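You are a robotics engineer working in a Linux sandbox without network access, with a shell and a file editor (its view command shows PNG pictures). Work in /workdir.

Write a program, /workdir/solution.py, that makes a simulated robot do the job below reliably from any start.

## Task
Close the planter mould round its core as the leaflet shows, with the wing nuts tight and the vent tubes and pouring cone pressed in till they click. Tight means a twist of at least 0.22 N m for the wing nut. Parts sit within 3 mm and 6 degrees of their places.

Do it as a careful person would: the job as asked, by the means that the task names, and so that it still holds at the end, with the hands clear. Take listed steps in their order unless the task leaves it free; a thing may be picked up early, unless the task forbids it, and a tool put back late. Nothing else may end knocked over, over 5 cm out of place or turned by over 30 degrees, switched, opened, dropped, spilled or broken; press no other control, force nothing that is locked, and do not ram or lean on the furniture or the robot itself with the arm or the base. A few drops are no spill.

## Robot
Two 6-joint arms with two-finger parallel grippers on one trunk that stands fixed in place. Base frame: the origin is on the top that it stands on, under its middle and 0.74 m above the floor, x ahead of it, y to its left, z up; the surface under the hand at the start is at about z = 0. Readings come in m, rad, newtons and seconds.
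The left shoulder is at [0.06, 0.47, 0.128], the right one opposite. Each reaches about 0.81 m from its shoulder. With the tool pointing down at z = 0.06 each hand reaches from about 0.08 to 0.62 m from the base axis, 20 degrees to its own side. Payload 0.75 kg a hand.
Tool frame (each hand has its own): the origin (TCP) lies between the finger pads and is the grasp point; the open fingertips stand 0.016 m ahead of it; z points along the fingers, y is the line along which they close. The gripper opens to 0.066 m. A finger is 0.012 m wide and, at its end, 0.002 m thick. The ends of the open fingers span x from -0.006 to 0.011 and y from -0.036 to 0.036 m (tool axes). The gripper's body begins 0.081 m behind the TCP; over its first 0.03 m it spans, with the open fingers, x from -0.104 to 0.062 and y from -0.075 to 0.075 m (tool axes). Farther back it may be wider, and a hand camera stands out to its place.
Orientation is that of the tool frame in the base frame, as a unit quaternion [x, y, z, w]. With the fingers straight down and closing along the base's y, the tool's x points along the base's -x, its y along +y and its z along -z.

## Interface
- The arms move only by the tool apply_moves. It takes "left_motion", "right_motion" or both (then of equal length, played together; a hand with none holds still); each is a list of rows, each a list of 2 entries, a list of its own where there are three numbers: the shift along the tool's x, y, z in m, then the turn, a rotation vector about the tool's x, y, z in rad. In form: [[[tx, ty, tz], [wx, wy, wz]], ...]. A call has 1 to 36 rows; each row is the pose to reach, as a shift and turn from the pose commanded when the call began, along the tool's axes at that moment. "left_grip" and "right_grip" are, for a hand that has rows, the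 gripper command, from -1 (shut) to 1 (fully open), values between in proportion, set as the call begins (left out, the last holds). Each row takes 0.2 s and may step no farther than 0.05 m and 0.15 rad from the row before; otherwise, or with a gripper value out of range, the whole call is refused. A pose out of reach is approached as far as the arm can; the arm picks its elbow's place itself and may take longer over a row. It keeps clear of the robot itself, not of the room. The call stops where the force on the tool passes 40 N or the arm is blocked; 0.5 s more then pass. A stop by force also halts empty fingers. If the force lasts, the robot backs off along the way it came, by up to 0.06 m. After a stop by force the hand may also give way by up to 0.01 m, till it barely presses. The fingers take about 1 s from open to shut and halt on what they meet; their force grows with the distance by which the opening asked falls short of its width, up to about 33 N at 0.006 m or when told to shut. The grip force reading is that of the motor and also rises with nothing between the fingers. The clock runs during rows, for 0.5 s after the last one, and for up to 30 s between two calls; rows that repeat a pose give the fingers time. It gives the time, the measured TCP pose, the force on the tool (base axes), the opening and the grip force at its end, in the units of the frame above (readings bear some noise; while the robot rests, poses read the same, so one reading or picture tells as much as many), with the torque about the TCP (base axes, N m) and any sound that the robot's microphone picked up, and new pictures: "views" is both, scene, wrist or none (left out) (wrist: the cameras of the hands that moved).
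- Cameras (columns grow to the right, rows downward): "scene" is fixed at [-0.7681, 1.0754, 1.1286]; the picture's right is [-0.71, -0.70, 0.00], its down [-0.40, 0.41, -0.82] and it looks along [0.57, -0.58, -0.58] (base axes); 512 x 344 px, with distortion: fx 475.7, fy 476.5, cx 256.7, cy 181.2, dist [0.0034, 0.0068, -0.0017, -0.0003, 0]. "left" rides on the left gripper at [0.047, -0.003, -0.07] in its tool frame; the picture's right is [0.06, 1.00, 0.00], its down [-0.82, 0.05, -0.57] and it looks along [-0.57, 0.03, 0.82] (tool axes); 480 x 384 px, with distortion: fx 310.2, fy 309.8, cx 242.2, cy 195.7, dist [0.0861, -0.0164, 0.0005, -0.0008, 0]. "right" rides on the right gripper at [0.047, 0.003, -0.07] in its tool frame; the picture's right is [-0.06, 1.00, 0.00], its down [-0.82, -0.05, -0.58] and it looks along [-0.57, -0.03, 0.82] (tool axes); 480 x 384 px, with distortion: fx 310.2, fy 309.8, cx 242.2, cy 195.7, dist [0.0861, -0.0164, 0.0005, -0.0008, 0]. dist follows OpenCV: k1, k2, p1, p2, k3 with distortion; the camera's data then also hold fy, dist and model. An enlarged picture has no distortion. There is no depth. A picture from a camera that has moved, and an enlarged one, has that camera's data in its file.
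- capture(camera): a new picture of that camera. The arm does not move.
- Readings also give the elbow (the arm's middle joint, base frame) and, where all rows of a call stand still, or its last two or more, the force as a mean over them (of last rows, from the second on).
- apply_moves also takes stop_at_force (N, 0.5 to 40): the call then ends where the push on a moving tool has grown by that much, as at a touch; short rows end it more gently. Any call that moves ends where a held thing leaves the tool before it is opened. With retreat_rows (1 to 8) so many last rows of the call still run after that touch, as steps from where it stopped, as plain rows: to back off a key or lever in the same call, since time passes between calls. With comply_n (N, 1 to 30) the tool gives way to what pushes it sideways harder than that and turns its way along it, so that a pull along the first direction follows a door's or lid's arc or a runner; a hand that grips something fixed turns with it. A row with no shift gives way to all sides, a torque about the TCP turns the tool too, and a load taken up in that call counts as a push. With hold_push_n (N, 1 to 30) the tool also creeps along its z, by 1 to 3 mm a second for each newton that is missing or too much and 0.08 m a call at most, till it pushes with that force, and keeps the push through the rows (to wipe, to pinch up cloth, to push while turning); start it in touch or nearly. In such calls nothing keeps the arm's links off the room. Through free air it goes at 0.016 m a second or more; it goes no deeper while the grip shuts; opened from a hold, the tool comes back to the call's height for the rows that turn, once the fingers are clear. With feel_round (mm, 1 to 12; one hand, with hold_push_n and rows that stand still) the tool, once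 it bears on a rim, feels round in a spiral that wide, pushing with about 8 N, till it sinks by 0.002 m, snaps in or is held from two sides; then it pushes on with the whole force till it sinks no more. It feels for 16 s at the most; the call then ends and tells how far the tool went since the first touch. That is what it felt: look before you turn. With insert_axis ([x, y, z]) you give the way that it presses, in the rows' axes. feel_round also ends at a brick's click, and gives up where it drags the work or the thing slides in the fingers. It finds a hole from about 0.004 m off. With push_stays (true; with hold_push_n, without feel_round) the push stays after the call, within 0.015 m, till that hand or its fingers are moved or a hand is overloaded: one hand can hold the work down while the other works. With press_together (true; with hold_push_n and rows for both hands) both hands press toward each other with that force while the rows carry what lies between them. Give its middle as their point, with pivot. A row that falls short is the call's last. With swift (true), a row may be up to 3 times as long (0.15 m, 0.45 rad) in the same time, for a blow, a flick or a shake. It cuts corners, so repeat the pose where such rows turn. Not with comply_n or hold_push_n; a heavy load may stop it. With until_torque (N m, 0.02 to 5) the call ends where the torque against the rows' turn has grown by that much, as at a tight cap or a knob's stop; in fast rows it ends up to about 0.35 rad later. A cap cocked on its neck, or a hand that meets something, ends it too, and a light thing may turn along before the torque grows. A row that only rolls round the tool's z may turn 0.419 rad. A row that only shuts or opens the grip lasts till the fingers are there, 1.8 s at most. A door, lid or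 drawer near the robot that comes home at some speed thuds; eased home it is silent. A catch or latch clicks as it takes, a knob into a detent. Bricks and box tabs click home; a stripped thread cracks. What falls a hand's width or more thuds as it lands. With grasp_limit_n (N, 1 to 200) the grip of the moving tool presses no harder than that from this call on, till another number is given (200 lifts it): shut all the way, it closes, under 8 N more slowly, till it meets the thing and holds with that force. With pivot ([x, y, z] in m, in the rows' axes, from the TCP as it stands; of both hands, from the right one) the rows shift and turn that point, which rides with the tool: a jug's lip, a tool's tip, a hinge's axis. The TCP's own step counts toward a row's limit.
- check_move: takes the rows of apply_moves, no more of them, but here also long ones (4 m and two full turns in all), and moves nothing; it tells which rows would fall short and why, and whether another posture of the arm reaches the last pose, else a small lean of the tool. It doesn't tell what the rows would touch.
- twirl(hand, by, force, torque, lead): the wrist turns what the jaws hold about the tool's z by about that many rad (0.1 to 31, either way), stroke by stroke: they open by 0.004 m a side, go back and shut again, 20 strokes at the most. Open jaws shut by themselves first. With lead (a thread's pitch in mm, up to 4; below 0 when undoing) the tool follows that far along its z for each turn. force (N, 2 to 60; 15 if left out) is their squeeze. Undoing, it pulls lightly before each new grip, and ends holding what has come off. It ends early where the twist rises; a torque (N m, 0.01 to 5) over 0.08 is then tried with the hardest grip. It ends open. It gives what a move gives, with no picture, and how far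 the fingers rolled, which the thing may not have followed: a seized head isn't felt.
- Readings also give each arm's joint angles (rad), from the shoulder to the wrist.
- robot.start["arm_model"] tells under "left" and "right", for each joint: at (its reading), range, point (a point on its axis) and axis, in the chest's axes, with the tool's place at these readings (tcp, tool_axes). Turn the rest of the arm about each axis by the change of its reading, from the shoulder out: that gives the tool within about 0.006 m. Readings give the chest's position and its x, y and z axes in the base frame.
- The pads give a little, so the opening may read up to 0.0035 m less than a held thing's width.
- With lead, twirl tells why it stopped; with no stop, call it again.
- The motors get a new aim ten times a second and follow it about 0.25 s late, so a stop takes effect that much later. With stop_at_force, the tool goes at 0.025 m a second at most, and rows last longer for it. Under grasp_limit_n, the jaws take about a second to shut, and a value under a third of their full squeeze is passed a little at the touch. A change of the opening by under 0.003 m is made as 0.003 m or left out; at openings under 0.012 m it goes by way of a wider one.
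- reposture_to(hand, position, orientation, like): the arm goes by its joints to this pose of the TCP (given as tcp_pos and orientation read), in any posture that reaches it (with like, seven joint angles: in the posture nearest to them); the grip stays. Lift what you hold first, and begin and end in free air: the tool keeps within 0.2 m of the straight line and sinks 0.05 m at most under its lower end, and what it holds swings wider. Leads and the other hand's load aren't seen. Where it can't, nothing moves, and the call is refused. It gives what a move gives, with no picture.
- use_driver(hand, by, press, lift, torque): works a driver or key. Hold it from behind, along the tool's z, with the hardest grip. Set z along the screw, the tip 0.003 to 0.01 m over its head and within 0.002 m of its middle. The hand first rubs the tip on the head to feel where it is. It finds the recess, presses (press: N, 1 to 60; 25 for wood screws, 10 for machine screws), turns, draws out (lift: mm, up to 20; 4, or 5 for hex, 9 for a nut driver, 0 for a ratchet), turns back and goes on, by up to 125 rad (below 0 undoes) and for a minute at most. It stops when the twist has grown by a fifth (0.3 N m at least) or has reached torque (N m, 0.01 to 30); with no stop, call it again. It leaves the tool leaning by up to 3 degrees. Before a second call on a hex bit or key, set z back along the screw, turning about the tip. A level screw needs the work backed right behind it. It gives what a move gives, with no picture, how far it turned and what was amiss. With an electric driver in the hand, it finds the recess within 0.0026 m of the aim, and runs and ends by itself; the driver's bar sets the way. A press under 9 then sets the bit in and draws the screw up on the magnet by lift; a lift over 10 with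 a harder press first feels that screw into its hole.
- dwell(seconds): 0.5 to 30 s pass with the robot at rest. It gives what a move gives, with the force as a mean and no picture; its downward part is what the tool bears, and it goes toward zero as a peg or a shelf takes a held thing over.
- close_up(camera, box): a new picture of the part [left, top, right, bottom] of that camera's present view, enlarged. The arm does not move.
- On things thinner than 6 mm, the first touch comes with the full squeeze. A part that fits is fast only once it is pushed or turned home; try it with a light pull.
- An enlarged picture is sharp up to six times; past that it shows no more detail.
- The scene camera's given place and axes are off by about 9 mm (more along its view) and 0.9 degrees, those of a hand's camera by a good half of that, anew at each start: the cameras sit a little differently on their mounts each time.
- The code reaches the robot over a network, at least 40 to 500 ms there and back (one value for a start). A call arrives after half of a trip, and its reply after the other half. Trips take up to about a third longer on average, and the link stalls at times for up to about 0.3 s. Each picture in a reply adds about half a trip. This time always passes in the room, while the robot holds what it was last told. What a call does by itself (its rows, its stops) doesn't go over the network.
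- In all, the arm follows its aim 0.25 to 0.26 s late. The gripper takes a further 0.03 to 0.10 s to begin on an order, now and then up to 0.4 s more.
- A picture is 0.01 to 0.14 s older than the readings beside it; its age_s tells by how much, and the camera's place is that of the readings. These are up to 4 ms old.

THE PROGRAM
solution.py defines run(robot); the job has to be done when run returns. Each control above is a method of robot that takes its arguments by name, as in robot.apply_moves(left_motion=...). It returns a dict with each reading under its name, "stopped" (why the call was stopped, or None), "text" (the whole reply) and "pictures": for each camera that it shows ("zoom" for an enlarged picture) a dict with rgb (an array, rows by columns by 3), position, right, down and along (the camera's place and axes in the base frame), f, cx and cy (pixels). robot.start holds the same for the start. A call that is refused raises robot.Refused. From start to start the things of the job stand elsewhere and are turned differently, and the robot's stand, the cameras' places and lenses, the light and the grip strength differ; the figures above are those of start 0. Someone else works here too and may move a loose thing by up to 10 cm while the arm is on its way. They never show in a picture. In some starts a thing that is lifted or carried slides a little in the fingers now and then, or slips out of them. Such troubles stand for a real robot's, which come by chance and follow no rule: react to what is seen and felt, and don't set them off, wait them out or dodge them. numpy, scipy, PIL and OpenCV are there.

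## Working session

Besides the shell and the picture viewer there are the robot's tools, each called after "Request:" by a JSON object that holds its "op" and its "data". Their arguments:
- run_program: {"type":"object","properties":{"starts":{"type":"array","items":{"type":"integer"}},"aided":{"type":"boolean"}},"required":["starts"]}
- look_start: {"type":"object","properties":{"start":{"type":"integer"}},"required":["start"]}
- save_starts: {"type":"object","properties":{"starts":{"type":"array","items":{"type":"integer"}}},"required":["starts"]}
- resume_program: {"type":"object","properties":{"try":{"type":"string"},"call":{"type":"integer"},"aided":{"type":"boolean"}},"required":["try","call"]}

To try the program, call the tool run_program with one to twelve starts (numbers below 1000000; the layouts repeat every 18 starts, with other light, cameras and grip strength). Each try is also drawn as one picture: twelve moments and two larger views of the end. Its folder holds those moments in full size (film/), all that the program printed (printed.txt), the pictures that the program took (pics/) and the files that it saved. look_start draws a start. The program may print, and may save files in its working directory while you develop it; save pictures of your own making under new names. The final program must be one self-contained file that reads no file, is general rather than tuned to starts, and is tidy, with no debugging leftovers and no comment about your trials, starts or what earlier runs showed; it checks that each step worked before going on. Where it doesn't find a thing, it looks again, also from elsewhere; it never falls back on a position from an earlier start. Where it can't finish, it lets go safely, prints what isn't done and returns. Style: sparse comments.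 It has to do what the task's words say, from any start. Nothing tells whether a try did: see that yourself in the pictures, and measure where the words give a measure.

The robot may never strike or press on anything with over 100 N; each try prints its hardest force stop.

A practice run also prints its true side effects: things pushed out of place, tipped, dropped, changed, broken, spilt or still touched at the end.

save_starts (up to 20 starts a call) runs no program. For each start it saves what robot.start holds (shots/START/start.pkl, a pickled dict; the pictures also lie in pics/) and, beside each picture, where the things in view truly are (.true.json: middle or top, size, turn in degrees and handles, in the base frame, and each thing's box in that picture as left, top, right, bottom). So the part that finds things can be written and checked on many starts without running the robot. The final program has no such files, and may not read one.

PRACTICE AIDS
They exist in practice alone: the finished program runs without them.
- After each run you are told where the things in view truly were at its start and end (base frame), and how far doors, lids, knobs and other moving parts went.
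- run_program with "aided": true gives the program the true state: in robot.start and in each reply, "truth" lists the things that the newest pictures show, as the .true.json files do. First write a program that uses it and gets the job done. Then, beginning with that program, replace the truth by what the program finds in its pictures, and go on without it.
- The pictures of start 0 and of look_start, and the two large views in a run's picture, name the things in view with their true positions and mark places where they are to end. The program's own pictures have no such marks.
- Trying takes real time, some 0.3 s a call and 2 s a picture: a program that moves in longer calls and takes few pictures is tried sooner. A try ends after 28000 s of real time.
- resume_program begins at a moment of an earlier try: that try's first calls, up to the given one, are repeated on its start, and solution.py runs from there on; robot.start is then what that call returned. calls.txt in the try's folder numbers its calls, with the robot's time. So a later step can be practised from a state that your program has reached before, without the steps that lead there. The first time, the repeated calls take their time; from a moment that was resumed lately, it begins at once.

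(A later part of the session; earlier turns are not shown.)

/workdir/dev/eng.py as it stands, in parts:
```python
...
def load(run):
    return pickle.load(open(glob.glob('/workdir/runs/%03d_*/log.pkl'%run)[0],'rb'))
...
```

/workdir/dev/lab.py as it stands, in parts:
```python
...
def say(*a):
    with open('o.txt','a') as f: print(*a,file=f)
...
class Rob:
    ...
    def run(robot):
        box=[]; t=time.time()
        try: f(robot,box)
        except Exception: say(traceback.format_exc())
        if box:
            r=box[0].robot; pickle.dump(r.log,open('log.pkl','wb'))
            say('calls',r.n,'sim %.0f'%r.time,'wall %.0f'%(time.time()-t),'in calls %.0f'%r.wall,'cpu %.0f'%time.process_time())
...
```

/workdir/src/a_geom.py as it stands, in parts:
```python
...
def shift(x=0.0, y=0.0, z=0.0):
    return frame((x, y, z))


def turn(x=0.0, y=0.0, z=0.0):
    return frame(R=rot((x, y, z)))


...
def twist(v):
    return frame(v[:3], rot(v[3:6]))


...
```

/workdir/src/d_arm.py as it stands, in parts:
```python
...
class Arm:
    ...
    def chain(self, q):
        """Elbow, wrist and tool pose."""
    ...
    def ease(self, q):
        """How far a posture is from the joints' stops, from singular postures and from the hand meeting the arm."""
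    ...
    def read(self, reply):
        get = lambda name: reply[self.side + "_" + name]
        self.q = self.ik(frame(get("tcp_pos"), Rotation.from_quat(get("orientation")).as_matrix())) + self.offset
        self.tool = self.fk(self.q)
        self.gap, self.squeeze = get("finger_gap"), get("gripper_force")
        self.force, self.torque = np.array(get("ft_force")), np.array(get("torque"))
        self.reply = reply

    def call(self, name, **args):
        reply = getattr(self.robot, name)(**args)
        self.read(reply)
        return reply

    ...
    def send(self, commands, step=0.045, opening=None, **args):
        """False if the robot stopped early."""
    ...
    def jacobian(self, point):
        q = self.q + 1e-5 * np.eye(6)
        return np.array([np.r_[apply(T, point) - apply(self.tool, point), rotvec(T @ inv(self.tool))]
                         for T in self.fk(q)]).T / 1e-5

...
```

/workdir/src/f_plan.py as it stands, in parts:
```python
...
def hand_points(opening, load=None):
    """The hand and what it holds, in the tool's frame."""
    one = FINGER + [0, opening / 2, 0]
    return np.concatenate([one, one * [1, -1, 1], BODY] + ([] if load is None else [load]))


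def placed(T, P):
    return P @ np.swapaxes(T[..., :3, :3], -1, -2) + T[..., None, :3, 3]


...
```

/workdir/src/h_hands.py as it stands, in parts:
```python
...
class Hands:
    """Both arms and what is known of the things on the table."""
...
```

```bash
cd /workdir/tmp; cat > t.py <<'EOF'
import sys; sys.path.insert(0,'/workdir/dev')
from lab import *
import matplotlib; matplotlib.use('Agg'); import matplotlib.pyplot as plt
EOF
python3 t.py 2>&1 | tail -1; cat > t.py <<'EOF'
import sys; sys.path.insert(0,'/workdir/dev')
from lab import *
L=[x for x in load(21)]+[x for x in load(22) if x[0]<=77]+[x for x in load(23) if x[0]<=116]+load(24)
class R: pass
r=R(); r.start=pickle.load(open('/workdir/shots/14/start.pkl','rb'))
for h in ('left','right'):
    a=Arm(r,h); C=a.tool; prev=a.q; pq=a.q
    for n,name,k,o in L:
        if name!='apply_moves' or h+'_motion' not in k: continue
        if 'hold_push_n' in k: break
        rows=k[h+'_motion']
        C=C@twist(np.r_[rows[-1][0],rows[-1][1]]); c=a.ik(C); a.read(o)
        tau=-a.jacobian((0,0,0)).T@np.r_[a.force,a.torque]
        if (n>116 and n<150) or n<8: print(h[0],n,'%2d'%len(rows),'dc',' '.join('%5d'%v for v in (c-prev)*1e3),'| c-q',' '.join('%4d'%v for v in (c-a.q)*1e3),'| tau',' '.join('%5.2f'%v for v in tau),'| q',' '.join('%5.2f'%v for v in a.q))
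        prev=c; pq=a.q
EOF
python3 t.py
```

```text
ModuleNotFoundError: No module named 'matplotlib'
l 1  7 dc   100  -100  -100    99   100   100 | c-q    7   -9  -13    2    0    8 | tau  0.38 -1.91 -1.59  0.40  0.02  0.11 | q -0.15 -0.01  1.41  0.10  1.68 -0.15
l 2  7 dc  -100   100   100   -99  -100  -100 | c-q    0    7    7   -7   -2    0 | tau -0.39  1.72  1.68 -0.36  0.15 -0.12 | q -0.24  0.08  1.49  0.01  1.58 -0.24
l 3  7 dc   100  -100  -100    99   100   100 | c-q    1   -6  -16    6    2    4 | tau  0.33 -2.03 -1.99  0.43 -0.19  0.09 | q -0.14 -0.01  1.42  0.09  1.68 -0.14
l 4  7 dc  -100   100   100   -99  -100  -100 | c-q   -2    6    7   -5    0   -6 | tau -0.43  1.20  1.27 -0.39  0.13 -0.12 | q -0.24  0.08  1.49  0.01  1.58 -0.23
l 5  7 dc   100   -99  -100    99   100   100 | c-q    3   -8  -14    4    4    4 | tau  0.41 -1.96 -1.75  0.44 -0.06  0.09 | q -0.14 -0.01  1.41  0.10  1.67 -0.14
l 6  7 dc  -100    99   100   -99  -100  -100 | c-q   -1    6    7   -5    0    0 | tau -0.43  1.26  1.46 -0.37  0.26 -0.13 | q -0.24  0.08  1.49  0.01  1.58 -0.24
l 7  7 dc   100  -100  -100    99   100   100 | c-q    3  -15   -4    7   -3    4 | tau  0.23 -1.30 -1.23  0.31 -0.06  0.10 | q -0.14  0.00  1.40  0.09  1.68 -0.14
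l 117 20 dc   669     1    91    12   -37 -1682 | c-q    4    4    2   -4    2   -2 | tau  0.15  1.14  0.16  0.06 -0.37 -0.12 | q -0.32  0.45  1.21  0.02  1.48 -2.30
l 119  6 dc    10    41   121     0  -155     0 | c-q    5    6    7   -3    0    0 | tau  0.42  1.95  1.57  0.01  0.26 -0.13 | q -0.31  0.49  1.33  0.02  1.33 -2.30
l 121  3 dc     0     2     0   -24     0    13 | c-q    3    3    5   -4    0    5 | tau  0.29  1.00  0.25  0.10 -0.33  0.12 | q -0.31  0.49  1.33 -0.00  1.32 -2.30
l 122  3 dc     0     1     0    14     0     0 | c-q    3    4    0    3    0    6 | tau  0.40  0.20 -1.23  0.33 -1.09  0.11 | q -0.31  0.49  1.33  0.00  1.33 -2.30
l 123  3 dc     0     0     0     2    -8     0 | c-q    3    2    1    0   -9    2 | tau  0.16 -0.29 -2.06  0.13 -1.56 -0.01 | q -0.31  0.50  1.33  0.01  1.33 -2.29
l 124  2 dc     0     0     0     0     0     0 | c-q    3    3   -1    0    0    1 | tau  0.24  1.15  0.65  0.04 -0.14  0.10 | q -0.31  0.49  1.34  0.01  1.32 -2.29
l 125  4 dc     0   -40   -74     0    85     0 | c-q    3  -24   -7   -2    0    1 | tau -0.02 -2.79 -1.59  0.09  0.14  0.02 | q -0.31  0.48  1.27  0.01  1.40 -2.29
l 126 32 dc  -727   -54  -661    12   459  1682 | c-q    6    0  -13  -16    1    9 | tau -0.16 -3.11 -4.91  0.06 -3.92  0.09 | q -1.04  0.40  0.61  0.04  1.86 -0.62
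l 127 12 dc  -359   263   366     5  -355   834 | c-q    1  -33    5  -17   -2    7 | tau  0.13 -0.22  3.54  0.04  3.52  0.05 | q -1.39  0.70  0.96  0.04  1.51  0.22
l 129  3 dc     9    -6    39   -23   -42    14 | c-q    7  -38   17  -24  -10   10 | tau  0.83  1.09  4.15  0.23  3.33  0.11 | q -1.39  0.70  0.99  0.03  1.47  0.23
l 130  3 dc     0    -1    20    -2   -23     0 | c-q    7  -27   15  -25  -10    9 | tau  0.47  2.89  4.77  0.01  2.73  0.10 | q -1.39  0.68  1.01  0.03  1.45  0.23
l 131  2 dc     0     0     0     0     0     0 | c-q    7  -29    7  -21    0    8 | tau  0.29  1.16  3.70  0.04  2.76  0.11 | q -1.39  0.69  1.02  0.02  1.44  0.23
l 132  5 dc     0   -12  -176     0   171     0 | c-q    7  -25  -28  -20   13    7 | tau  0.04 -2.78 -1.53  0.04  0.08  0.12 | q -1.39  0.67  0.88  0.02  1.60  0.23
l 133 23 dc  1623 -1168  1052     0  -107  -214 | c-q   -8    6   -8   13    9  -18 | tau  0.10  0.28  2.50 -0.05  1.30 -0.12 | q  0.25 -0.53  1.91 -0.01  1.50  0.05
r 134 18 dc  1587  1134  -904    -7   301    25 | c-q   -3   -5  -20   16   12    3 | tau -0.10  1.63  0.92 -0.02 -0.16  0.11 | q  1.35  0.61  1.01 -0.05  1.79  0.01
r 136  5 dc     4   -40   205     9  -185    19 | c-q    0  -36   -1   18    0   -6 | tau -0.26  0.17  3.39  0.03  2.67 -0.03 | q  1.35  0.60  1.19 -0.04  1.62  0.04
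r 138  3 dc    -1    -5     0     0    15   -13 | c-q    4  -40   -6   18    2   -8 | tau  0.24 -0.63  2.05  0.15  2.17 -0.11 | q  1.34  0.60  1.20 -0.04  1.63  0.03
r 139  3 dc     4    -7     0     0   -13    11 | c-q    2  -39   -5   20   -2    1 | tau  0.28 -0.33  2.46  0.16  2.23  0.14 | q  1.35  0.59  1.20 -0.04  1.63  0.03
r 140  3 dc     0    -2     0     9     0     0 | c-q    1  -38  -10   23    3    0 | tau  0.34 -0.35  2.24  0.28  2.17  0.05 | q  1.35  0.59  1.20 -0.04  1.62  0.03
r 141  2 dc     0     0     0     0     0     0 | c-q    1  -32  -13   17    6    0 | tau  0.03  0.23  3.91  0.17  3.03  0.08 | q  1.35  0.58  1.21 -0.03  1.62  0.03
r 142  3 dc     0   -24   -80     0    86     0 | c-q    1  -40  -21   20    6    0 | tau  0.13 -2.46 -1.01 -0.01  0.68  0.05 | q  1.35  0.57  1.13 -0.03  1.70  0.03
r 143 25 dc  -299  -209    67  -156  -344 -2648 | c-q  -12  -33   -3   23   -8   -4 | tau -0.80 -0.25  3.48 -0.03  3.07  0.07 | q  1.07  0.35  1.18 -0.19  1.37 -2.61
r 145  2 dc    -7    26     8    20   -12    12 | c-q  -10   -8   -4   22   -6    0 | tau -0.16  0.57 -0.14  0.06 -0.50  0.14 | q  1.06  0.35  1.19 -0.17  1.36 -2.61
r 146  3 dc     0     4     0   -11     0     1 | c-q   -9   -4  -10   17    0   -2 | tau  0.15  0.57 -0.03  0.03 -0.27  0.05 | q  1.06  0.35  1.20 -0.18  1.35 -2.60
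r 147  3 dc     0     1     0     9     0     0 | c-q   -9   -7   -8   25   -1   -6 | tau -0.04  1.12  0.81  0.14  0.10  0.03 | q  1.06  0.35  1.20 -0.18  1.35 -2.60
r 148  3 dc     0     2     0     0     0    -9 | c-q   -8   -3  -13   21    0  -10 | tau  0.03 -0.04 -0.84 -0.20 -0.80 -0.15 | q  1.06  0.35  1.20 -0.17  1.35 -2.60
r 149  3 dc     0     1   -14    -6     0     0 | c-q   -9   -9  -16   20   -4  -10 | tau  0.66 -1.87 -4.51 -0.22 -2.87 -0.04 | q  1.06  0.36  1.19 -0.18  1.36 -2.60
```

```bash
cd /workdir/dev; cat > servo6.py <<'EOF'
from lab import *
from scipy.optimize import least_squares
class R: pass
def calls(L,start):
    r=R(); r.start=start; out={}
    for h in ('left','right'):
        a=Arm(r,h); C=a.tool; prev=a.q; way=np.zeros(6); run=np.zeros(6); D=[]
        for name,k,o in L:
            if name!='apply_moves' or h+'_motion' not in k: continue
            if 'hold_push_n' in k or o['stopped']: break
            rows=k[h+'_motion']; Cs=[C@twist(np.r_[x[0],x[1]]) for x in rows]; c0=prev
            ext=prev.copy()
            for T in Cs:
                c=a.ik(T); d=c-prev; w=np.where(abs(d)>1e-3,np.sign(d),way); run=np.where(w==way,run,0)+abs(d); way=w; prev=c
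            C=Cs[-1]; a.read(o); D.append(dict(C=C,c=c,q=a.q,way=way.copy(),run=run.copy(),moved=abs(c-c0),last=abs(d)))
        out[h]=(a,D)
    return out
sets=[]
L=[x for x in load(21)]+[x for x in load(22) if x[0]<=77]+[x for x in load(23) if x[0]<=116]+load(24)
sets.append(('14',calls([x[1:] for x in L],pickle.load(open('/workdir/shots/14/start.pkl','rb')))))
for s in (14,3):
    L=pickle.load(open('/workdir/runs/019_start%d/log.pkl'%s,'rb')); sets.append((str(s),calls(L[1:],L[0][2])))
def load_(a,q):
    e,w,T=a.chain(q); u=np.array([np.cos(q[0]),np.sin(q[0]),0]); t=T[:3,3]
    re,rw,rt=[(x-a.shoulder)@u for x in (e,w,t)]
    return np.array([0,(1.2*re+0.9*rw+0.3*rt),(0.9*rw+0.3*rt-1.2*re),0,0,0])
if __name__=='__main__':
  for name,S in sets:
    for h,(a,D) in S.items():
        if len(D)<20: continue
        use=np.array([(d['run']>.035)&(d['moved']>.02) for d in D]); tau=np.array([load_(a,d['q']) for d in D]); way=np.array([d['way'] for d in D])
        C0=D[0]['C']; Cs=np.array([d['C'] for d in D]); Q=np.array([d['q'] for d in D])
        def res(x,useE=1):
            E=C0@twist(x[:6]*useE)@inv(C0)
            return (a.ik(E@Cs)-Q-way*(x[6:12]+tau*np.r_[0,x[12:14],0,0,0])-tau*np.r_[0,x[14:16],0,0,0]-x[16:22])*1e3
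        for useE in (0,1):
            f=least_squares(lambda x:np.r_[res(x,useE)[use],x*50],np.zeros(22),loss='soft_l1',f_scale=4); r=res(f.x,useE)
            print(name,h,useE,'E',np.round(f.x[:6]*1e3),'f0',np.round(f.x[6:12]*1e3),'k',np.round(f.x[12:16]*1e3),'const',np.round(f.x[16:]*1e3),'rms',np.round([r[use[:,j],j].std() for j in range(6)],1),use.sum(0))
EOF
python3 servo6.py
```

```text
14 left 0 E [0. 0. 0. 0. 0. 0.] f0 [ 1.  7. 25.  1.  4.  7.] k [  7. -44. -40. -30.] const [ 4. 19.  8. -8. -1.  4.] rms [ 4.4  3.8  7.6 10.3  5.6  5.7] [28 38 50 22 50 35]
14 left 1 E [  0.  -0.  -6.   6. -19.  -2.] f0 [ 3.  4. 17.  4.  3.  7.] k [ 12. -22. -26. -32.] const [ 1.  1.  1. -1. -1.  1.] rms [3.  3.1 6.3 3.8 4.7 3.4] [28 38 50 22 50 35]
14 right 0 E [0. 0. 0. 0. 0. 0.] f0 [6. 5. 3. 2. 3. 7.] k [ 12.  21. -34.   6.] const [ -5.  12. -13.  11.   1.  -4.] rms [ 5.8  4.6 10.8 10.1  4.7  6.4] [20 26 27 21 28 23]
14 right 1 E [  0.   0.  -6.   9. -17.  -3.] f0 [4. 4. 1. 4. 3. 6.] k [ 12.  22. -18. -23.] const [-1. -7.  4. -1. -5. -0.] rms [4.1 4.1 4.4 3.  3.5 3.6] [20 26 27 21 28 23]
14 left 0 E [0. 0. 0. 0. 0. 0.] f0 [ 3.  5. -7.  8.  4.  7.] k [ 10.  47. -41. -53.] const [ 4. 19. 20. -9. -2.  4.] rms [3.7 4.  6.5 9.1 4.4 4.1] [17 24 36 18 37 33]
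14 left 1 E [  1.   1.  -8.   3. -22.  -2.] f0 [ 4.  1. -4.  5.  3.  7.] k [ 15.  41. -19. -45.] const [-0. -6.  7.  3.  2.  1.] rms [1.8 3.6 5.9 2.9 4.5 2.8] [17 24 36 18 37 33]
3 left 0 E [0. 0. 0. 0. 0. 0.] f0 [  2.  -8. -16.   5.   3.   5.] k [ 28.  70. -28. -36.] const [ 1. 16. 11.  1. -0.  0.] rms [2.8 3.2 5.7 3.3 4.4 4. ] [17 24 37 17 37 30]
3 left 1 E [  0.   1.  -8.  18. -12.  -3.] f0 [  3. -14. -17.   5.   3.   5.] k [ 36.  72. -12. -10.] const [-0. -8. -7. -0. -0. -1.] rms [2.2 3.  4.9 3.  3.9 3.2] [17 24 37 17 37 30]
```

```bash
cd /workdir; cat > solution.py <<'EOF'
import sys; sys.path.insert(0,'/workdir/dev')
from ex import *
@guarded
def run(robot,box):
    job=Hands(Rob(robot)); box.append(job); rng=np.random.default_rng(int(robot.start['left_tcp_pos'][0]*1e4))
    pickle.dump(robot.start,open('start.pkl','wb'))
    def sync(a,q):
        T=a.fk(q); r=a.call('reposture_to',hand=a.side,position=T[:3,3].tolist(),orientation=Rotation.from_matrix(T[:3,:3]).as_quat().tolist()); a.command=q
        say('sync',r['time_s'],np.round((q-a.q)*1e3))
    for a in job.arms: sync(a,a.ik(shift(z=.04)@a.tool))
    for a in job.arms: a.send([np.array([np.sign(a.shoulder[1]) * 0.25, -0.5, 1.9, 0, 1.5, 0])])
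    for a in job.arms:
        s=np.sign(a.shoulder[1])
        for k in range(22):
            while True:
                T=shift(rng.uniform(.12,.45),s*rng.uniform(-.08,.45),rng.uniform(.2,.26))@turn(*rng.uniform(-.7,.7,2))@turn(z=rng.uniform(-3,3))@DOWN
                q=a.ik(T); q1=q+rng.choice([-1,1],6)*rng.uniform(.04,.08,6)
                P=placed(a.fk(np.linspace(a.command,q1,10)),hand_points(OPEN))
                if min(a.ease(q),a.ease(q1))>0.02 and P[...,2].min()>.15 and P[...,0].min()>.04 and P[...,0].max()<.56 and abs(q-a.command).max()<2.5: break
            a.send([q1,q1]); a.send([q],step=.012)
        a.send([np.array([s * 0.25, -0.5, 1.9, 0, 1.5, 0])])
EOF
```

```text
(no output)
```

Request:
{"op": "run_program", "data": {"starts": [14,1,7,12], "aided": true}}

```text
start 14: the program ran to its end; ended at 236 s after 102 calls; force stops 0; side effects: none; picture: runs/025_start14/film.png
truly, at the start (base frame, m): mould plate middle [0.31, 0.008, 0.063], turned -90.0 degrees; mould core middle [0.5, 0.069, 0.035], turned 166.0 degrees; mould quarter middle [0.344, 0.511, 0.045], turned 125.0 degrees; flange clip middle [0.247, 0.384, 0.047], turned 90.0 degrees; mould quarter middle [0.335, 0.284, 0.045], turned 125.0 degrees; flange clip middle [0.299, 0.384, 0.047], turned 90.0 degrees; mould quarter middle [0.445, 0.174, 0.045], turned -114.0 degrees; flange clip middle [0.351, 0.384, 0.047], turned 90.0 degrees; mould quarter middle [0.525, 0.322, 0.045], turned 26.0 degrees; flange clip middle [0.403, 0.384, 0.047], turned 90.0 degrees; mould lid middle [0.265, -0.198, 0.015], turned -94.0 degrees; wing nut middle [0.22, -0.31, 0.009], turned 176.0 degrees; vent tube middle [0.438, 0.05, 0.007], turned 73.0 degrees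; wing nut middle [0.419, -0.5, 0.009], turned 51.0 degrees; vent tube middle [0.319, -0.477, 0.007], turned 73.0 degrees; wing nut middle [0.263, -0.47, 0.009], turned -113.0 degrees
truly, at the end (base frame, m): mould plate middle [0.31, 0.008, 0.063], turned -90.0 degrees; mould core middle [0.5, 0.069, 0.035], turned 166.0 degrees; mould quarter middle [0.344, 0.511, 0.045], turned 125.0 degrees; flange clip middle [0.247, 0.384, 0.047], turned 90.0 degrees; mould quarter middle [0.335, 0.284, 0.045], turned 125.0 degrees; flange clip middle [0.299, 0.384, 0.047], turned 90.0 degrees; mould quarter middle [0.445, 0.174, 0.045], turned -114.0 degrees; flange clip middle [0.351, 0.384, 0.047], turned 90.0 degrees; mould quarter middle [0.525, 0.322, 0.045], turned 26.0 degrees; flange clip middle [0.403, 0.384, 0.047], turned 90.0 degrees; mould lid middle [0.265, -0.198, 0.015], turned -94.0 degrees; vent tube middle [0.438, 0.05, 0.007], turned 73.0 degrees; wing nut middle [0.419, -0.5, 0.009], turned 51.0 degrees; vent tube middle [0.319, -0.477, 0.007], turned 73.0 degrees; wing nut middle [0.263, -0.47, 0.009], turned -113.0 degrees; vent tube middle [0.49, -0.059, 0.007], turned 48.0 degrees

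start 1: the simulator could not run this start; take another

start 7: the program ran to its end; ended at 220 s after 100 calls; force stops 0; side effects: none; picture: runs/025_start7/film.png
truly, at the start (base frame, m): mould plate middle [0.306, 0.022, 0.063], turned -93.0 degrees; mould core middle [0.475, 0.021, 0.035], turned 66.0 degrees; mould quarter middle [0.265, 0.212, 0.045], turned 163.0 degrees; flange clip middle [0.261, 0.436, 0.047], turned 91.0 degrees; mould quarter middle [0.148, 0.206, 0.045], turned -46.0 degrees; flange clip middle [0.313, 0.437, 0.047], turned 91.0 degrees; mould quarter middle [0.383, 0.224, 0.045], turned 168.0 degrees; flange clip middle [0.365, 0.438, 0.047], turned 91.0 degrees; mould quarter middle [0.541, 0.327, 0.045], turned -71.0 degrees; flange clip middle [0.417, 0.438, 0.047], turned 91.0 degrees; mould lid middle [0.279, -0.194, 0.015], turned -80.0 degrees; wing nut middle [0.14, -0.08, 0.009], turned 119.0 degrees; vent tube middle [0.456, -0.131, 0.007], turned -80.0 degrees; wing nut middle [0.306, -0.392, 0.009], turned 147.0 degrees; vent tube middle [0.364, -0.33, 0.007], turned -149.0 degrees; wing nut middle [0.072, -0.193, 0.009], turned -135.0 degrees
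truly, at the end (base frame, m): mould plate middle [0.306, 0.022, 0.063], turned -93.0 degrees; mould core middle [0.475, 0.021, 0.035], turned 66.0 degrees; mould quarter middle [0.265, 0.212, 0.045], turned 163.0 degrees; flange clip middle [0.261, 0.436, 0.047], turned 91.0 degrees; mould quarter middle [0.148, 0.206, 0.045], turned -46.0 degrees; flange clip middle [0.313, 0.437, 0.047], turned 91.0 degrees; mould quarter middle [0.383, 0.224, 0.045], turned 168.0 degrees; flange clip middle [0.365, 0.438, 0.047], turned 91.0 degrees; mould quarter middle [0.541, 0.327, 0.045], turned -71.0 degrees; flange clip middle [0.417, 0.438, 0.047], turned 91.0 degrees; mould lid middle [0.279, -0.194, 0.015], turned -80.0 degrees; wing nut middle [0.14, -0.08, 0.009], turned 119.0 degrees; vent tube middle [0.456, -0.131, 0.007], turned -80.0 degrees; wing nut middle [0.306, -0.392, 0.009], turned 147.0 degrees; vent tube middle [0.364, -0.33, 0.007], turned -149.0 degrees; wing nut middle [0.072, -0.193, 0.009], turned -135.0 degrees

start 12: the simulator could not run this start; take another
```

```bash
cd /workdir; tail -n 12 runs/025_*/o.txt
```

```text
==> runs/025_start1/o.txt <==
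sync 1.0 [  0.  -2. -25.  -1.   7.   0.]
sync 2.2 [  1.  -0. -30.   0.  10.   1.]

==> runs/025_start12/o.txt <==
sync 1.0 [  2.  -4. -17.   0.   1.   0.]
sync 2.1 [  1.  -4. -25.  -1.   6.   3.]

==> runs/025_start14/o.txt <==
sync 0.9 [  0.  -4. -21.   3.   5.   0.]
sync 1.9 [  1.  -4. -21.  -1.   6.   1.]
calls 102 sim 236 wall 143 in calls 143 cpu 1

==> runs/025_start7/o.txt <==
sync 1.0 [ -1.  -5. -22.   1.   4.  -0.]
sync 2.1 [  1.  -3. -25.   0.   8.  -1.]
calls 100 sim 220 wall 139 in calls 138 cpu 1
```

```bash
cd /workdir; ls; ls src dev ck runs; wc -l src/*.py dev/*.py
```

```text
ck
dev
pics
runs
shots
solution.py
src
start0
tmp
ck:
cal14.pkl
core14.pkl
q1_14.pkl
q2_14.pkl
q4_14.pkl

dev:
__pycache__
base.py
dbg.py
eng.py
ex.py
fit_base.py
fit_finger.py
fit_lid.py
fit_parts.py
fit_plate.py
fit_plate2.py
kin0.py
lab.py
last.sh
mont.py
servo0.py
servo1.py
servo2.py
servo3.py
servo4.py
servo5.py
servo6.py
shapes.py
show7.py
show8.py
test_cal.py

runs:
002_start1
003_start1
004_start14
005_start14
006_start14
007_start1
007_start14
007_start2
007_start3
007_start4
007_start5
008_start14
009_start14
010_start14
011_start14
013_start14
014_start14
015_start2
015_start3
016_start3
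017_start14
018_start14
019_start14
019_start2
019_start3
020_start14
021_start14
022_start14
023_start14
024_start14
025_start1
025_start12
025_start14
025_start7

src:
a_geom.py
b_vision.py
c_parts.py
d_arm.py
e_fit.py
f_plan.py
h_hands.py
  192 src/a_geom.py
  176 src/b_vision.py
  131 src/c_parts.py
  193 src/d_arm.py
  110 src/e_fit.py
  181 src/f_plan.py
  159 src/h_hands.py
   56 dev/base.py
   14 dev/dbg.py
   78 dev/eng.py
   71 dev/ex.py
   20 dev/fit_base.py
   50 dev/fit_finger.py
   13 dev/fit_lid.py
   15 dev/fit_parts.py
   15 dev/fit_plate.py
    9 dev/fit_plate2.py
   44 dev/kin0.py
   70 dev/lab.py
   15 dev/mont.py
   21 dev/servo0.py
   17 dev/servo1.py
   23 dev/servo2.py
   14 dev/servo3.py
    9 dev/servo4.py
   12 dev/servo5.py
   38 dev/servo6.py
   82 dev/shapes.py
    5 dev/show7.py
   25 dev/show8.py
   31 dev/test_cal.py
 1889 total
```

```bash
cd /workdir; cat src/a_geom.py src/b_vision.py
```

```text
import numpy as np
import cv2
from scipy.spatial.transform import Rotation

MM = 1e-3
DEG = np.pi / 180
EX, EY, EZ = np.eye(3)
OPEN = 0.066
inv = np.linalg.inv
norm = np.linalg.norm


# ---------------------------------------------------------------- geometry

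def rot(v):
    return cv2.Rodrigues(np.array(v, float))[0]


def rotvec(R):
    return Rotation.from_matrix(R[:3, :3]).as_rotvec()


def frame(p=(0, 0, 0), R=None):
    T = np.eye(4)
    T[:3, 3] = p
    if R is not None:
        T[:3, :3] = R
    return T


def shift(x=0.0, y=0.0, z=0.0):
    return frame((x, y, z))


def turn(x=0.0, y=0.0, z=0.0):
    return frame(R=rot((x, y, z)))


def flat(x, y, yaw, z=0.0):
    return frame((x, y, z), rot((0, 0, yaw)))


def twist(v):
    return frame(v[:3], rot(v[3:6]))


def untwist(T):
    return np.r_[T[:3, 3], rotvec(T)]


def adjoint(T):
    R = T[:3, :3]
    return np.block([[R, np.cross(T[:3, 3], R.T).T], [np.zeros((3, 3)), R]])


def apply(T, P):
    return np.asarray(P) @ T[:3, :3].T + T[:3, 3]


def unit(v):
    return v / np.maximum(norm(v, axis=-1, keepdims=True), 1e-12)


def heading(v):
    return np.arctan2(v[1], v[0])


def wrap(a, period=2 * np.pi):
    return (a + period / 2) % period - period / 2


def angle(a, b):
    return np.arccos(np.clip(unit(a) @ unit(b), -1, 1))


def swing(a, b):
    """Smallest rotation that takes direction a to b."""
    return rot(unit(np.cross(a, b)) * angle(a, b))


def about(T, point, R):
    """T turned by R (base axes) about a point."""
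    return frame(point, R) @ frame(-np.asarray(point)) @ T


# ---------------------------------------------------------------- meshes

ANY, STEEL, ORANGE, YELLOW, GREEN, BLUE, BLACK, WHITE, WOOD, HOLE, LINER = range(11)


class Mesh:
    """Triangles with a colour each; edges (i, j, face, face) with the weight they get in a fit."""

    def __init__(self, V, F, C, E, W):
        self.V, self.F, self.C, self.E, self.W = V, F, C, E, W
        self.N = unit(np.cross(V[F[:, 1]] - V[F[:, 0]], V[F[:, 2]] - V[F[:, 0]]))
        a, b = E[:, 2], E[:, 3]
        self.crease = ((self.N[a] * self.N[b]).sum(1) < 0.8) | (a == b) | (C[a] != C[b])

    def __add__(self, o):
        nv, nf = len(self.V), len(self.F)
        return Mesh(np.r_[self.V, o.V], np.r_[self.F, o.F + nv], np.r_[self.C, o.C],
                    np.r_[self.E, o.E + [nv, nv, nf, nf]], np.r_[self.W, o.W])

    def moved(self, T):
        return Mesh(apply(T, self.V), self.F, self.C, self.E, self.W)

    def round_z(self, n):
        out = self
        for k in range(1, n):
            out = out + self.moved(turn(z=2 * np.pi * k / n))
        return out


def solid(V, F, C, weight):
    """A mesh from vertices in mm; weight is a number or one for each vertex."""
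    V, F = np.array(V, float) * MM, np.array(F)
    sides = {}
    for k, f in enumerate(F.tolist()):
        for i, j in zip(f, f[1:] + f[:1]):
            sides.setdefault((min(i, j), max(i, j)), []).append(k)
    E = np.array([[i, j, f[0], f[-1]] for (i, j), f in sides.items()])
    w = np.broadcast_to(np.array(weight, float), len(V))
    return Mesh(V, F, np.broadcast_to(C, len(F)), E, np.minimum(w[E[:, 0]], w[E[:, 1]]))


def lathe(profile, colour, n=32, weight=1.0):
    """Body of revolution from (r, z) points that run up the outside."""
    a = np.arange(n) * 2 * np.pi / n
    V = [(max(r, 0.01) * np.cos(t), max(r, 0.01) * np.sin(t), z) for r, z in profile for t in a]
    colours = np.broadcast_to(colour, len(profile) - 1)
    F, C = [], []
    for k, c in enumerate(colours):
        for i in range(n):
            p, q = k * n + i, k * n + (i + 1) % n
            F += [(p, q, q + n), (p, q + n, p + n)]
            C += [c, c]
    w = np.broadcast_to(weight, len(profile)) * np.array([r > 0 for r, _ in profile])
    return solid(V, F, C, np.repeat(w, n))


def triangulate(P):
    def side(a, b, c):
        return (b[0] - a[0]) * (c[1] - a[1]) - (b[1] - a[1]) * (c[0] - a[0])
    left, out = list(range(len(P))), []
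    while len(left) > 2:
        for k in range(len(left)):
            t = left[k - 2], left[k - 1], left[k]
            a, b, c = (P[i] for i in t)
            inside = any(min(side(a, b, P[m]), side(b, c, P[m]), side(c, a, P[m])) >= 0
                         for m in left if m not in t)
            if side(a, b, c) > 0 and not inside:
                break
        out.append(t)
        left.remove(t[1])
    return out


def prism(outline, z0, z1, colour, top=None, weight=1.0):
    """Upright prism on a counter-clockwise outline; colour may be given for each side."""
    n = len(outline)
    V = [(x, y, z) for z in (z0, z1) for x, y in outline]
    colours = np.broadcast_to(colour, n)
    F, C = [], []
    for i, c in enumerate(colours):
        j = (i + 1) % n
        F += [(i, j, j + n), (i, j + n, i + n)]
        C += [c, c]
    for a, b, c in triangulate(outline):
        F += [(c, b, a), (a + n, b + n, c + n)]
        C += [colours[0] if top is None else top] * 2
    return solid(V, F, C, weight)


def box(x, y):
    return [(x, -y), (x, y), (-x, y), (-x, -y)]


def mirrored(half):
    """Closes an outline that runs counter-clockwise through y >= 0."""
    return list(half) + [(x, -y) for x, y in half[::-1]]


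def surface(mesh, spacing):
    """Points spread evenly over a mesh."""
    out = [mesh.V]
    for a, b, c in mesh.V[mesh.F]:
        n = int(2 * max(norm(b - a), norm(c - a), norm(c - b)) / spacing) + 1
        u, v = np.triu_indices(n + 1)
        out.append(a + u[:, None] * (b - a) / n + (n - v[:, None]) * (c - a) / n)
    P = np.concatenate(out)
    return P[np.unique(np.round(P / spacing), axis=0, return_index=True)[1]]
# ---------------------------------------------------------------- pictures

def ramp(x, lo, hi):
    return np.clip((x - lo) / (hi - lo), 0, 1)


def band(x, a, b, c, d):
    return np.minimum(ramp(x, a, b), 1 - ramp(x, c, d))


def likeness(rgb):
    """How well each pixel (0..1, table grey at 0.4) agrees with each colour class."""
    hsv = cv2.cvtColor(rgb.reshape(-1, 1, 3).astype(np.float32), cv2.COLOR_RGB2HSV)
    h, s, v = hsv.reshape(rgb.shape).transpose(rgb.ndim - 1, *range(rgb.ndim - 1))
    h = wrap(h - 120, 360) + 120
    lit = ramp(v, 0.04, 0.1)
    out = np.zeros((11,) + h.shape, np.float32)
    out[ANY] = 1
    out[STEEL] = 1 - ramp(s, 0.3, 0.7) * 0.7
    out[ORANGE] = band(h, -25, -5, 26, 33) * ramp(s, 0.18, 0.4) * lit
    out[YELLOW] = band(h, 29, 37, 58, 75) * ramp(s, 0.17, 0.33) * lit
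    out[GREEN] = band(h, 80, 105, 165, 185) * ramp(s, 0.15, 0.35) * ramp(v, 0.02, 0.06)
    out[BLUE] = band(h, 190, 203, 235, 255) * ramp(s, 0.2, 0.38) * lit
    out[BLACK] = (1 - ramp(v, 0.24, 0.48)) * (1 - ramp(s * v, 0.06, 0.12))
    out[WHITE] = ramp(v, 0.2, 0.42) * (1 - ramp(s, 0.25, 0.4))
    out[WOOD] = band(h, 16, 23, 35, 42) * band(s, 0.25, 0.38, 0.7, 0.82) * lit
    out[HOLE] = 1 - 0.7 * ramp(s * v, 0.15, 0.35)
    out[LINER] = np.maximum(out[ORANGE], 0.4 * out[YELLOW])
    return out


def table_gain(rgb):
    """Factors for the colour channels that bring the grey table to 0.4."""
    a = rgb.reshape(-1, 3)[::5].astype(float)
    grey = a[(np.ptp(a, axis=1) < 0.25 * a.max(1)) & (a.max(1) > 45)]
    return 0.4 / np.median(grey if len(grey) else a + 1, 0)


class View:
    """An undistorted picture with its pinhole data."""

    def __init__(self, pic, gain):
        self.rgb = pic["rgb"].astype(np.float32) * np.float32(gain)
        self.f, self.c = pic["f"], np.array([pic["cx"], pic["cy"]]) - 0.5
        self.size = np.array(self.rgb.shape[1::-1])
        self.smooth = cv2.GaussianBlur(self.rgb, (0, 0), 0.7)

    def project(self, P):
        return self.c + self.f * P[..., :2] / np.maximum(P[..., 2:], 1e-3)

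    def rays(self, uv):
        d = (np.asarray(uv, float) - self.c) / self.f
        return np.concatenate([d, np.ones_like(d[..., :1])], -1)

    def inside(self, uv, margin=0):
        return ((uv >= margin) & (uv <= self.size - 1 - margin)).all(-1)

    def sample(self, uv):
        grid = uv.reshape(len(uv), -1, 2).astype(np.float32)
        out = cv2.remap(self.smooth, grid, None, cv2.INTER_LINEAR, borderMode=cv2.BORDER_REPLICATE)
        return out.reshape(uv.shape[:-1] + (3,))


class Stage:
    """Meshes placed in a camera's frame, for ray casting."""

    def __init__(self, placed):
        tri, colour = [], []
        for mesh, T in placed:
            t = apply(T, mesh.V)[mesh.F]
            keep = (((mesh.N @ T[:3, :3].T) * t[:, 0]).sum(1) < 0) & (t[:, :, 2].min(1) > 0.004)
            tri.append(t[keep])
            colour.append(mesh.C[keep])
        tri = np.concatenate(tri)
        self.colour = np.concatenate(colour)
        self.w = 1 / tri[:, :, 2]
        self.xy = tri[:, :, :2] * self.w[:, :, None]
        self.lo, self.hi = self.xy.min(1).astype(np.float32), self.xy.max(1).astype(np.float32)

    def cast(self, xy):
        """Depth and colour of the nearest face along each ray (x, y, 1)."""
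        near = np.nonzero(((self.hi >= xy.min(0)) & (self.lo <= xy.max(0))).all(1))[0]
        lo, hi = self.lo[near], self.hi[near]
        x, y = xy.astype(np.float32).T[:, :, None]
        i, k = np.nonzero((x >= lo[:, 0]) & (x <= hi[:, 0]) & (y >= lo[:, 1]) & (y <= hi[:, 1]))
        k = near[k]
        d = self.xy[k] - xy[i, None]
        b = d[:, [1, 2, 0], 0] * d[:, [2, 0, 1], 1] - d[:, [1, 2, 0], 1] * d[:, [2, 0, 1], 0]
        hit = (b <= 0).all(1) & (b.sum(1) < 0)
        i, k, b = i[hit], k[hit], b[hit]
        w = (b * self.w[k]).sum(1) / b.sum(1)
        order = np.argsort(w)
        depth, colour = np.full(len(xy), np.inf), np.full(len(xy), ANY)
        depth[i[order]], colour[i[order]] = 1 / w[order], self.colour[k[order]]
        return depth, colour


class Edges:
    """Points on a mesh's visible edges and the picture's edges near each of them."""

    def __init__(self, view, mesh, T, stage, reach, count=260):
        self.view = view
        V = apply(T, mesh.V)
        facing = ((mesh.N @ T[:3, :3].T) * V[mesh.F[:, 0]]).sum(1) < 0
        i, j, a, b = mesh.E.T
        use = (facing[a] != facing[b]) | (mesh.crease & facing[a])
        use = np.nonzero(use & (mesh.W > 0) & (np.maximum(V[i, 2], V[j, 2]) > 0.02))[0]
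        length = norm(view.project(V[i[use]]) - view.project(V[j[use]]), axis=1)
        ends = np.r_[0, np.cumsum(np.minimum(length, 1500))]
        at = np.arange(1.0, ends[-1], max(4.0, ends[-1] / (8 * count)))
        k = np.searchsorted(ends, at, "right") - 1
        edge, t = use[k], (at - ends[k]) / (ends[k + 1] - ends[k])
        A, B = V[i[edge]], V[j[edge]]
        P = A + t[:, None] * (B - A)
        uv = view.project(P)
        along = unit(view.project(P + 1e-4 * unit(B - A)) - uv)
        normal = along[:, ::-1] * [1, -1]
        ok = np.nonzero(view.inside(uv, 4) & (P[:, 2] > 0.02))[0]
        sides = np.zeros((2, len(P)), int)
        if len(ok):
            rays = np.concatenate([view.rays(uv[ok] + s * normal[ok]) for s in (-1.5, 1.5, 0)])
            depth, colour = (x.reshape(3, -1) for x in stage.cast(rays[:, :2]))
            sides[:, ok] = colour[:2]
            ok = ok[depth[2] > P[ok, 2] - 4e-4]
        ok = ok[np.unique(np.linspace(0, len(ok) - 1, min(count, len(ok))).astype(int))]
        self.edge, self.t, self.sides = edge[ok], t[ok], sides[:, ok]
        self.P, self.uv, self.normal = apply(inv(T), P[ok]), uv[ok], normal[ok]
        self.weight = mesh.W[self.edge]
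        self.offsets = self.scores = np.zeros((0, 5))
        self.sure = np.zeros(len(ok))
        if len(ok):
            self.search(along[ok], int(reach))

    def search(self, along, reach):
        s = np.arange(-reach - 4, reach + 5)
        across = self.uv[:, None] + s[:, None] * self.normal[:, None]
        line = self.view.sample(across[:, None] + np.arange(-2, 3)[:, None, None] * along[:, None, None])
        line = line.mean(1)
        tone = np.sqrt(line + 0.01)
        g = norm(tone[:, 2:] - tone[:, :-2], axis=2)
        before, peak, after = g[:, 2:-4], g[:, 3:-3], g[:, 4:-2]
        like, rows = likeness(line), np.arange(len(line))
        a, b = self.sides
        fit_a, fit_b = like[a, rows], like[b, rows]
        agree = fit_a[:, 1:-7] * fit_b[:, 7:-1]
        for colour, other, stray in ((a, b, fit_a[:, 7:-1]), (b, a, fit_b[:, 1:-7])):
            marked = np.isin(colour, (ORANGE, YELLOW, GREEN, BLUE)) & np.isin(other, (ANY, STEEL, BLACK))
            agree = agree * (1 - 0.85 * stray * marked[:, None])
        score = peak ** 2 / (peak ** 2 + 0.03 ** 2) * (0.03 + agree) * (peak >= before) * (peak > after)
        score *= self.view.inside(across[:, 4:-4], 2)
        best = np.argsort(-score, 1)[:, :5]
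        lo, mid, hi = (np.take_along_axis(x, best, 1) for x in (before, peak, after))
        self.offsets = best - reach + np.clip(0.5 * (hi - lo) / (2 * mid - lo - hi + 1e-9), -0.5, 0.5)
        self.scores = np.take_along_axis(score, best, 1)

    def match(self, P, sigma):
        """For points P in the camera's frame: pixels to go along the normal, and how sure that is."""
        gone = ((self.view.project(P) - self.uv) * self.normal).sum(1)
        d = self.offsets - gone[:, None]
        p = self.scores * np.exp(-0.5 * (d / sigma) ** 2)
        total = p.sum(1)
        return (p * d).sum(1) / (total + 1e-12), total / (total + 0.12)

    def equations(self, T, sigma):
        """Normal equations for a small motion (shift, turn) of the mesh in its own frame."""
        P = apply(T, self.P)
        d, sure = self.match(P, sigma)
        n = np.c_[self.normal, -(self.normal * P[:, :2]).sum(1) / P[:, 2]] * (self.view.f / P[:, 2:])
        n = n @ T[:3, :3]
        J = np.c_[n, np.cross(self.P, n)]
        w = sure * self.weight / (4 + sigma ** 2 + (0.5 * MM * self.view.f / P[:, 2]) ** 2)
        self.sure = sure
        return J.T @ (J * w[:, None]), J.T @ (d * w)

    def quality(self):
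        return (self.sure @ self.weight) / (self.weight.sum() + 3)
```

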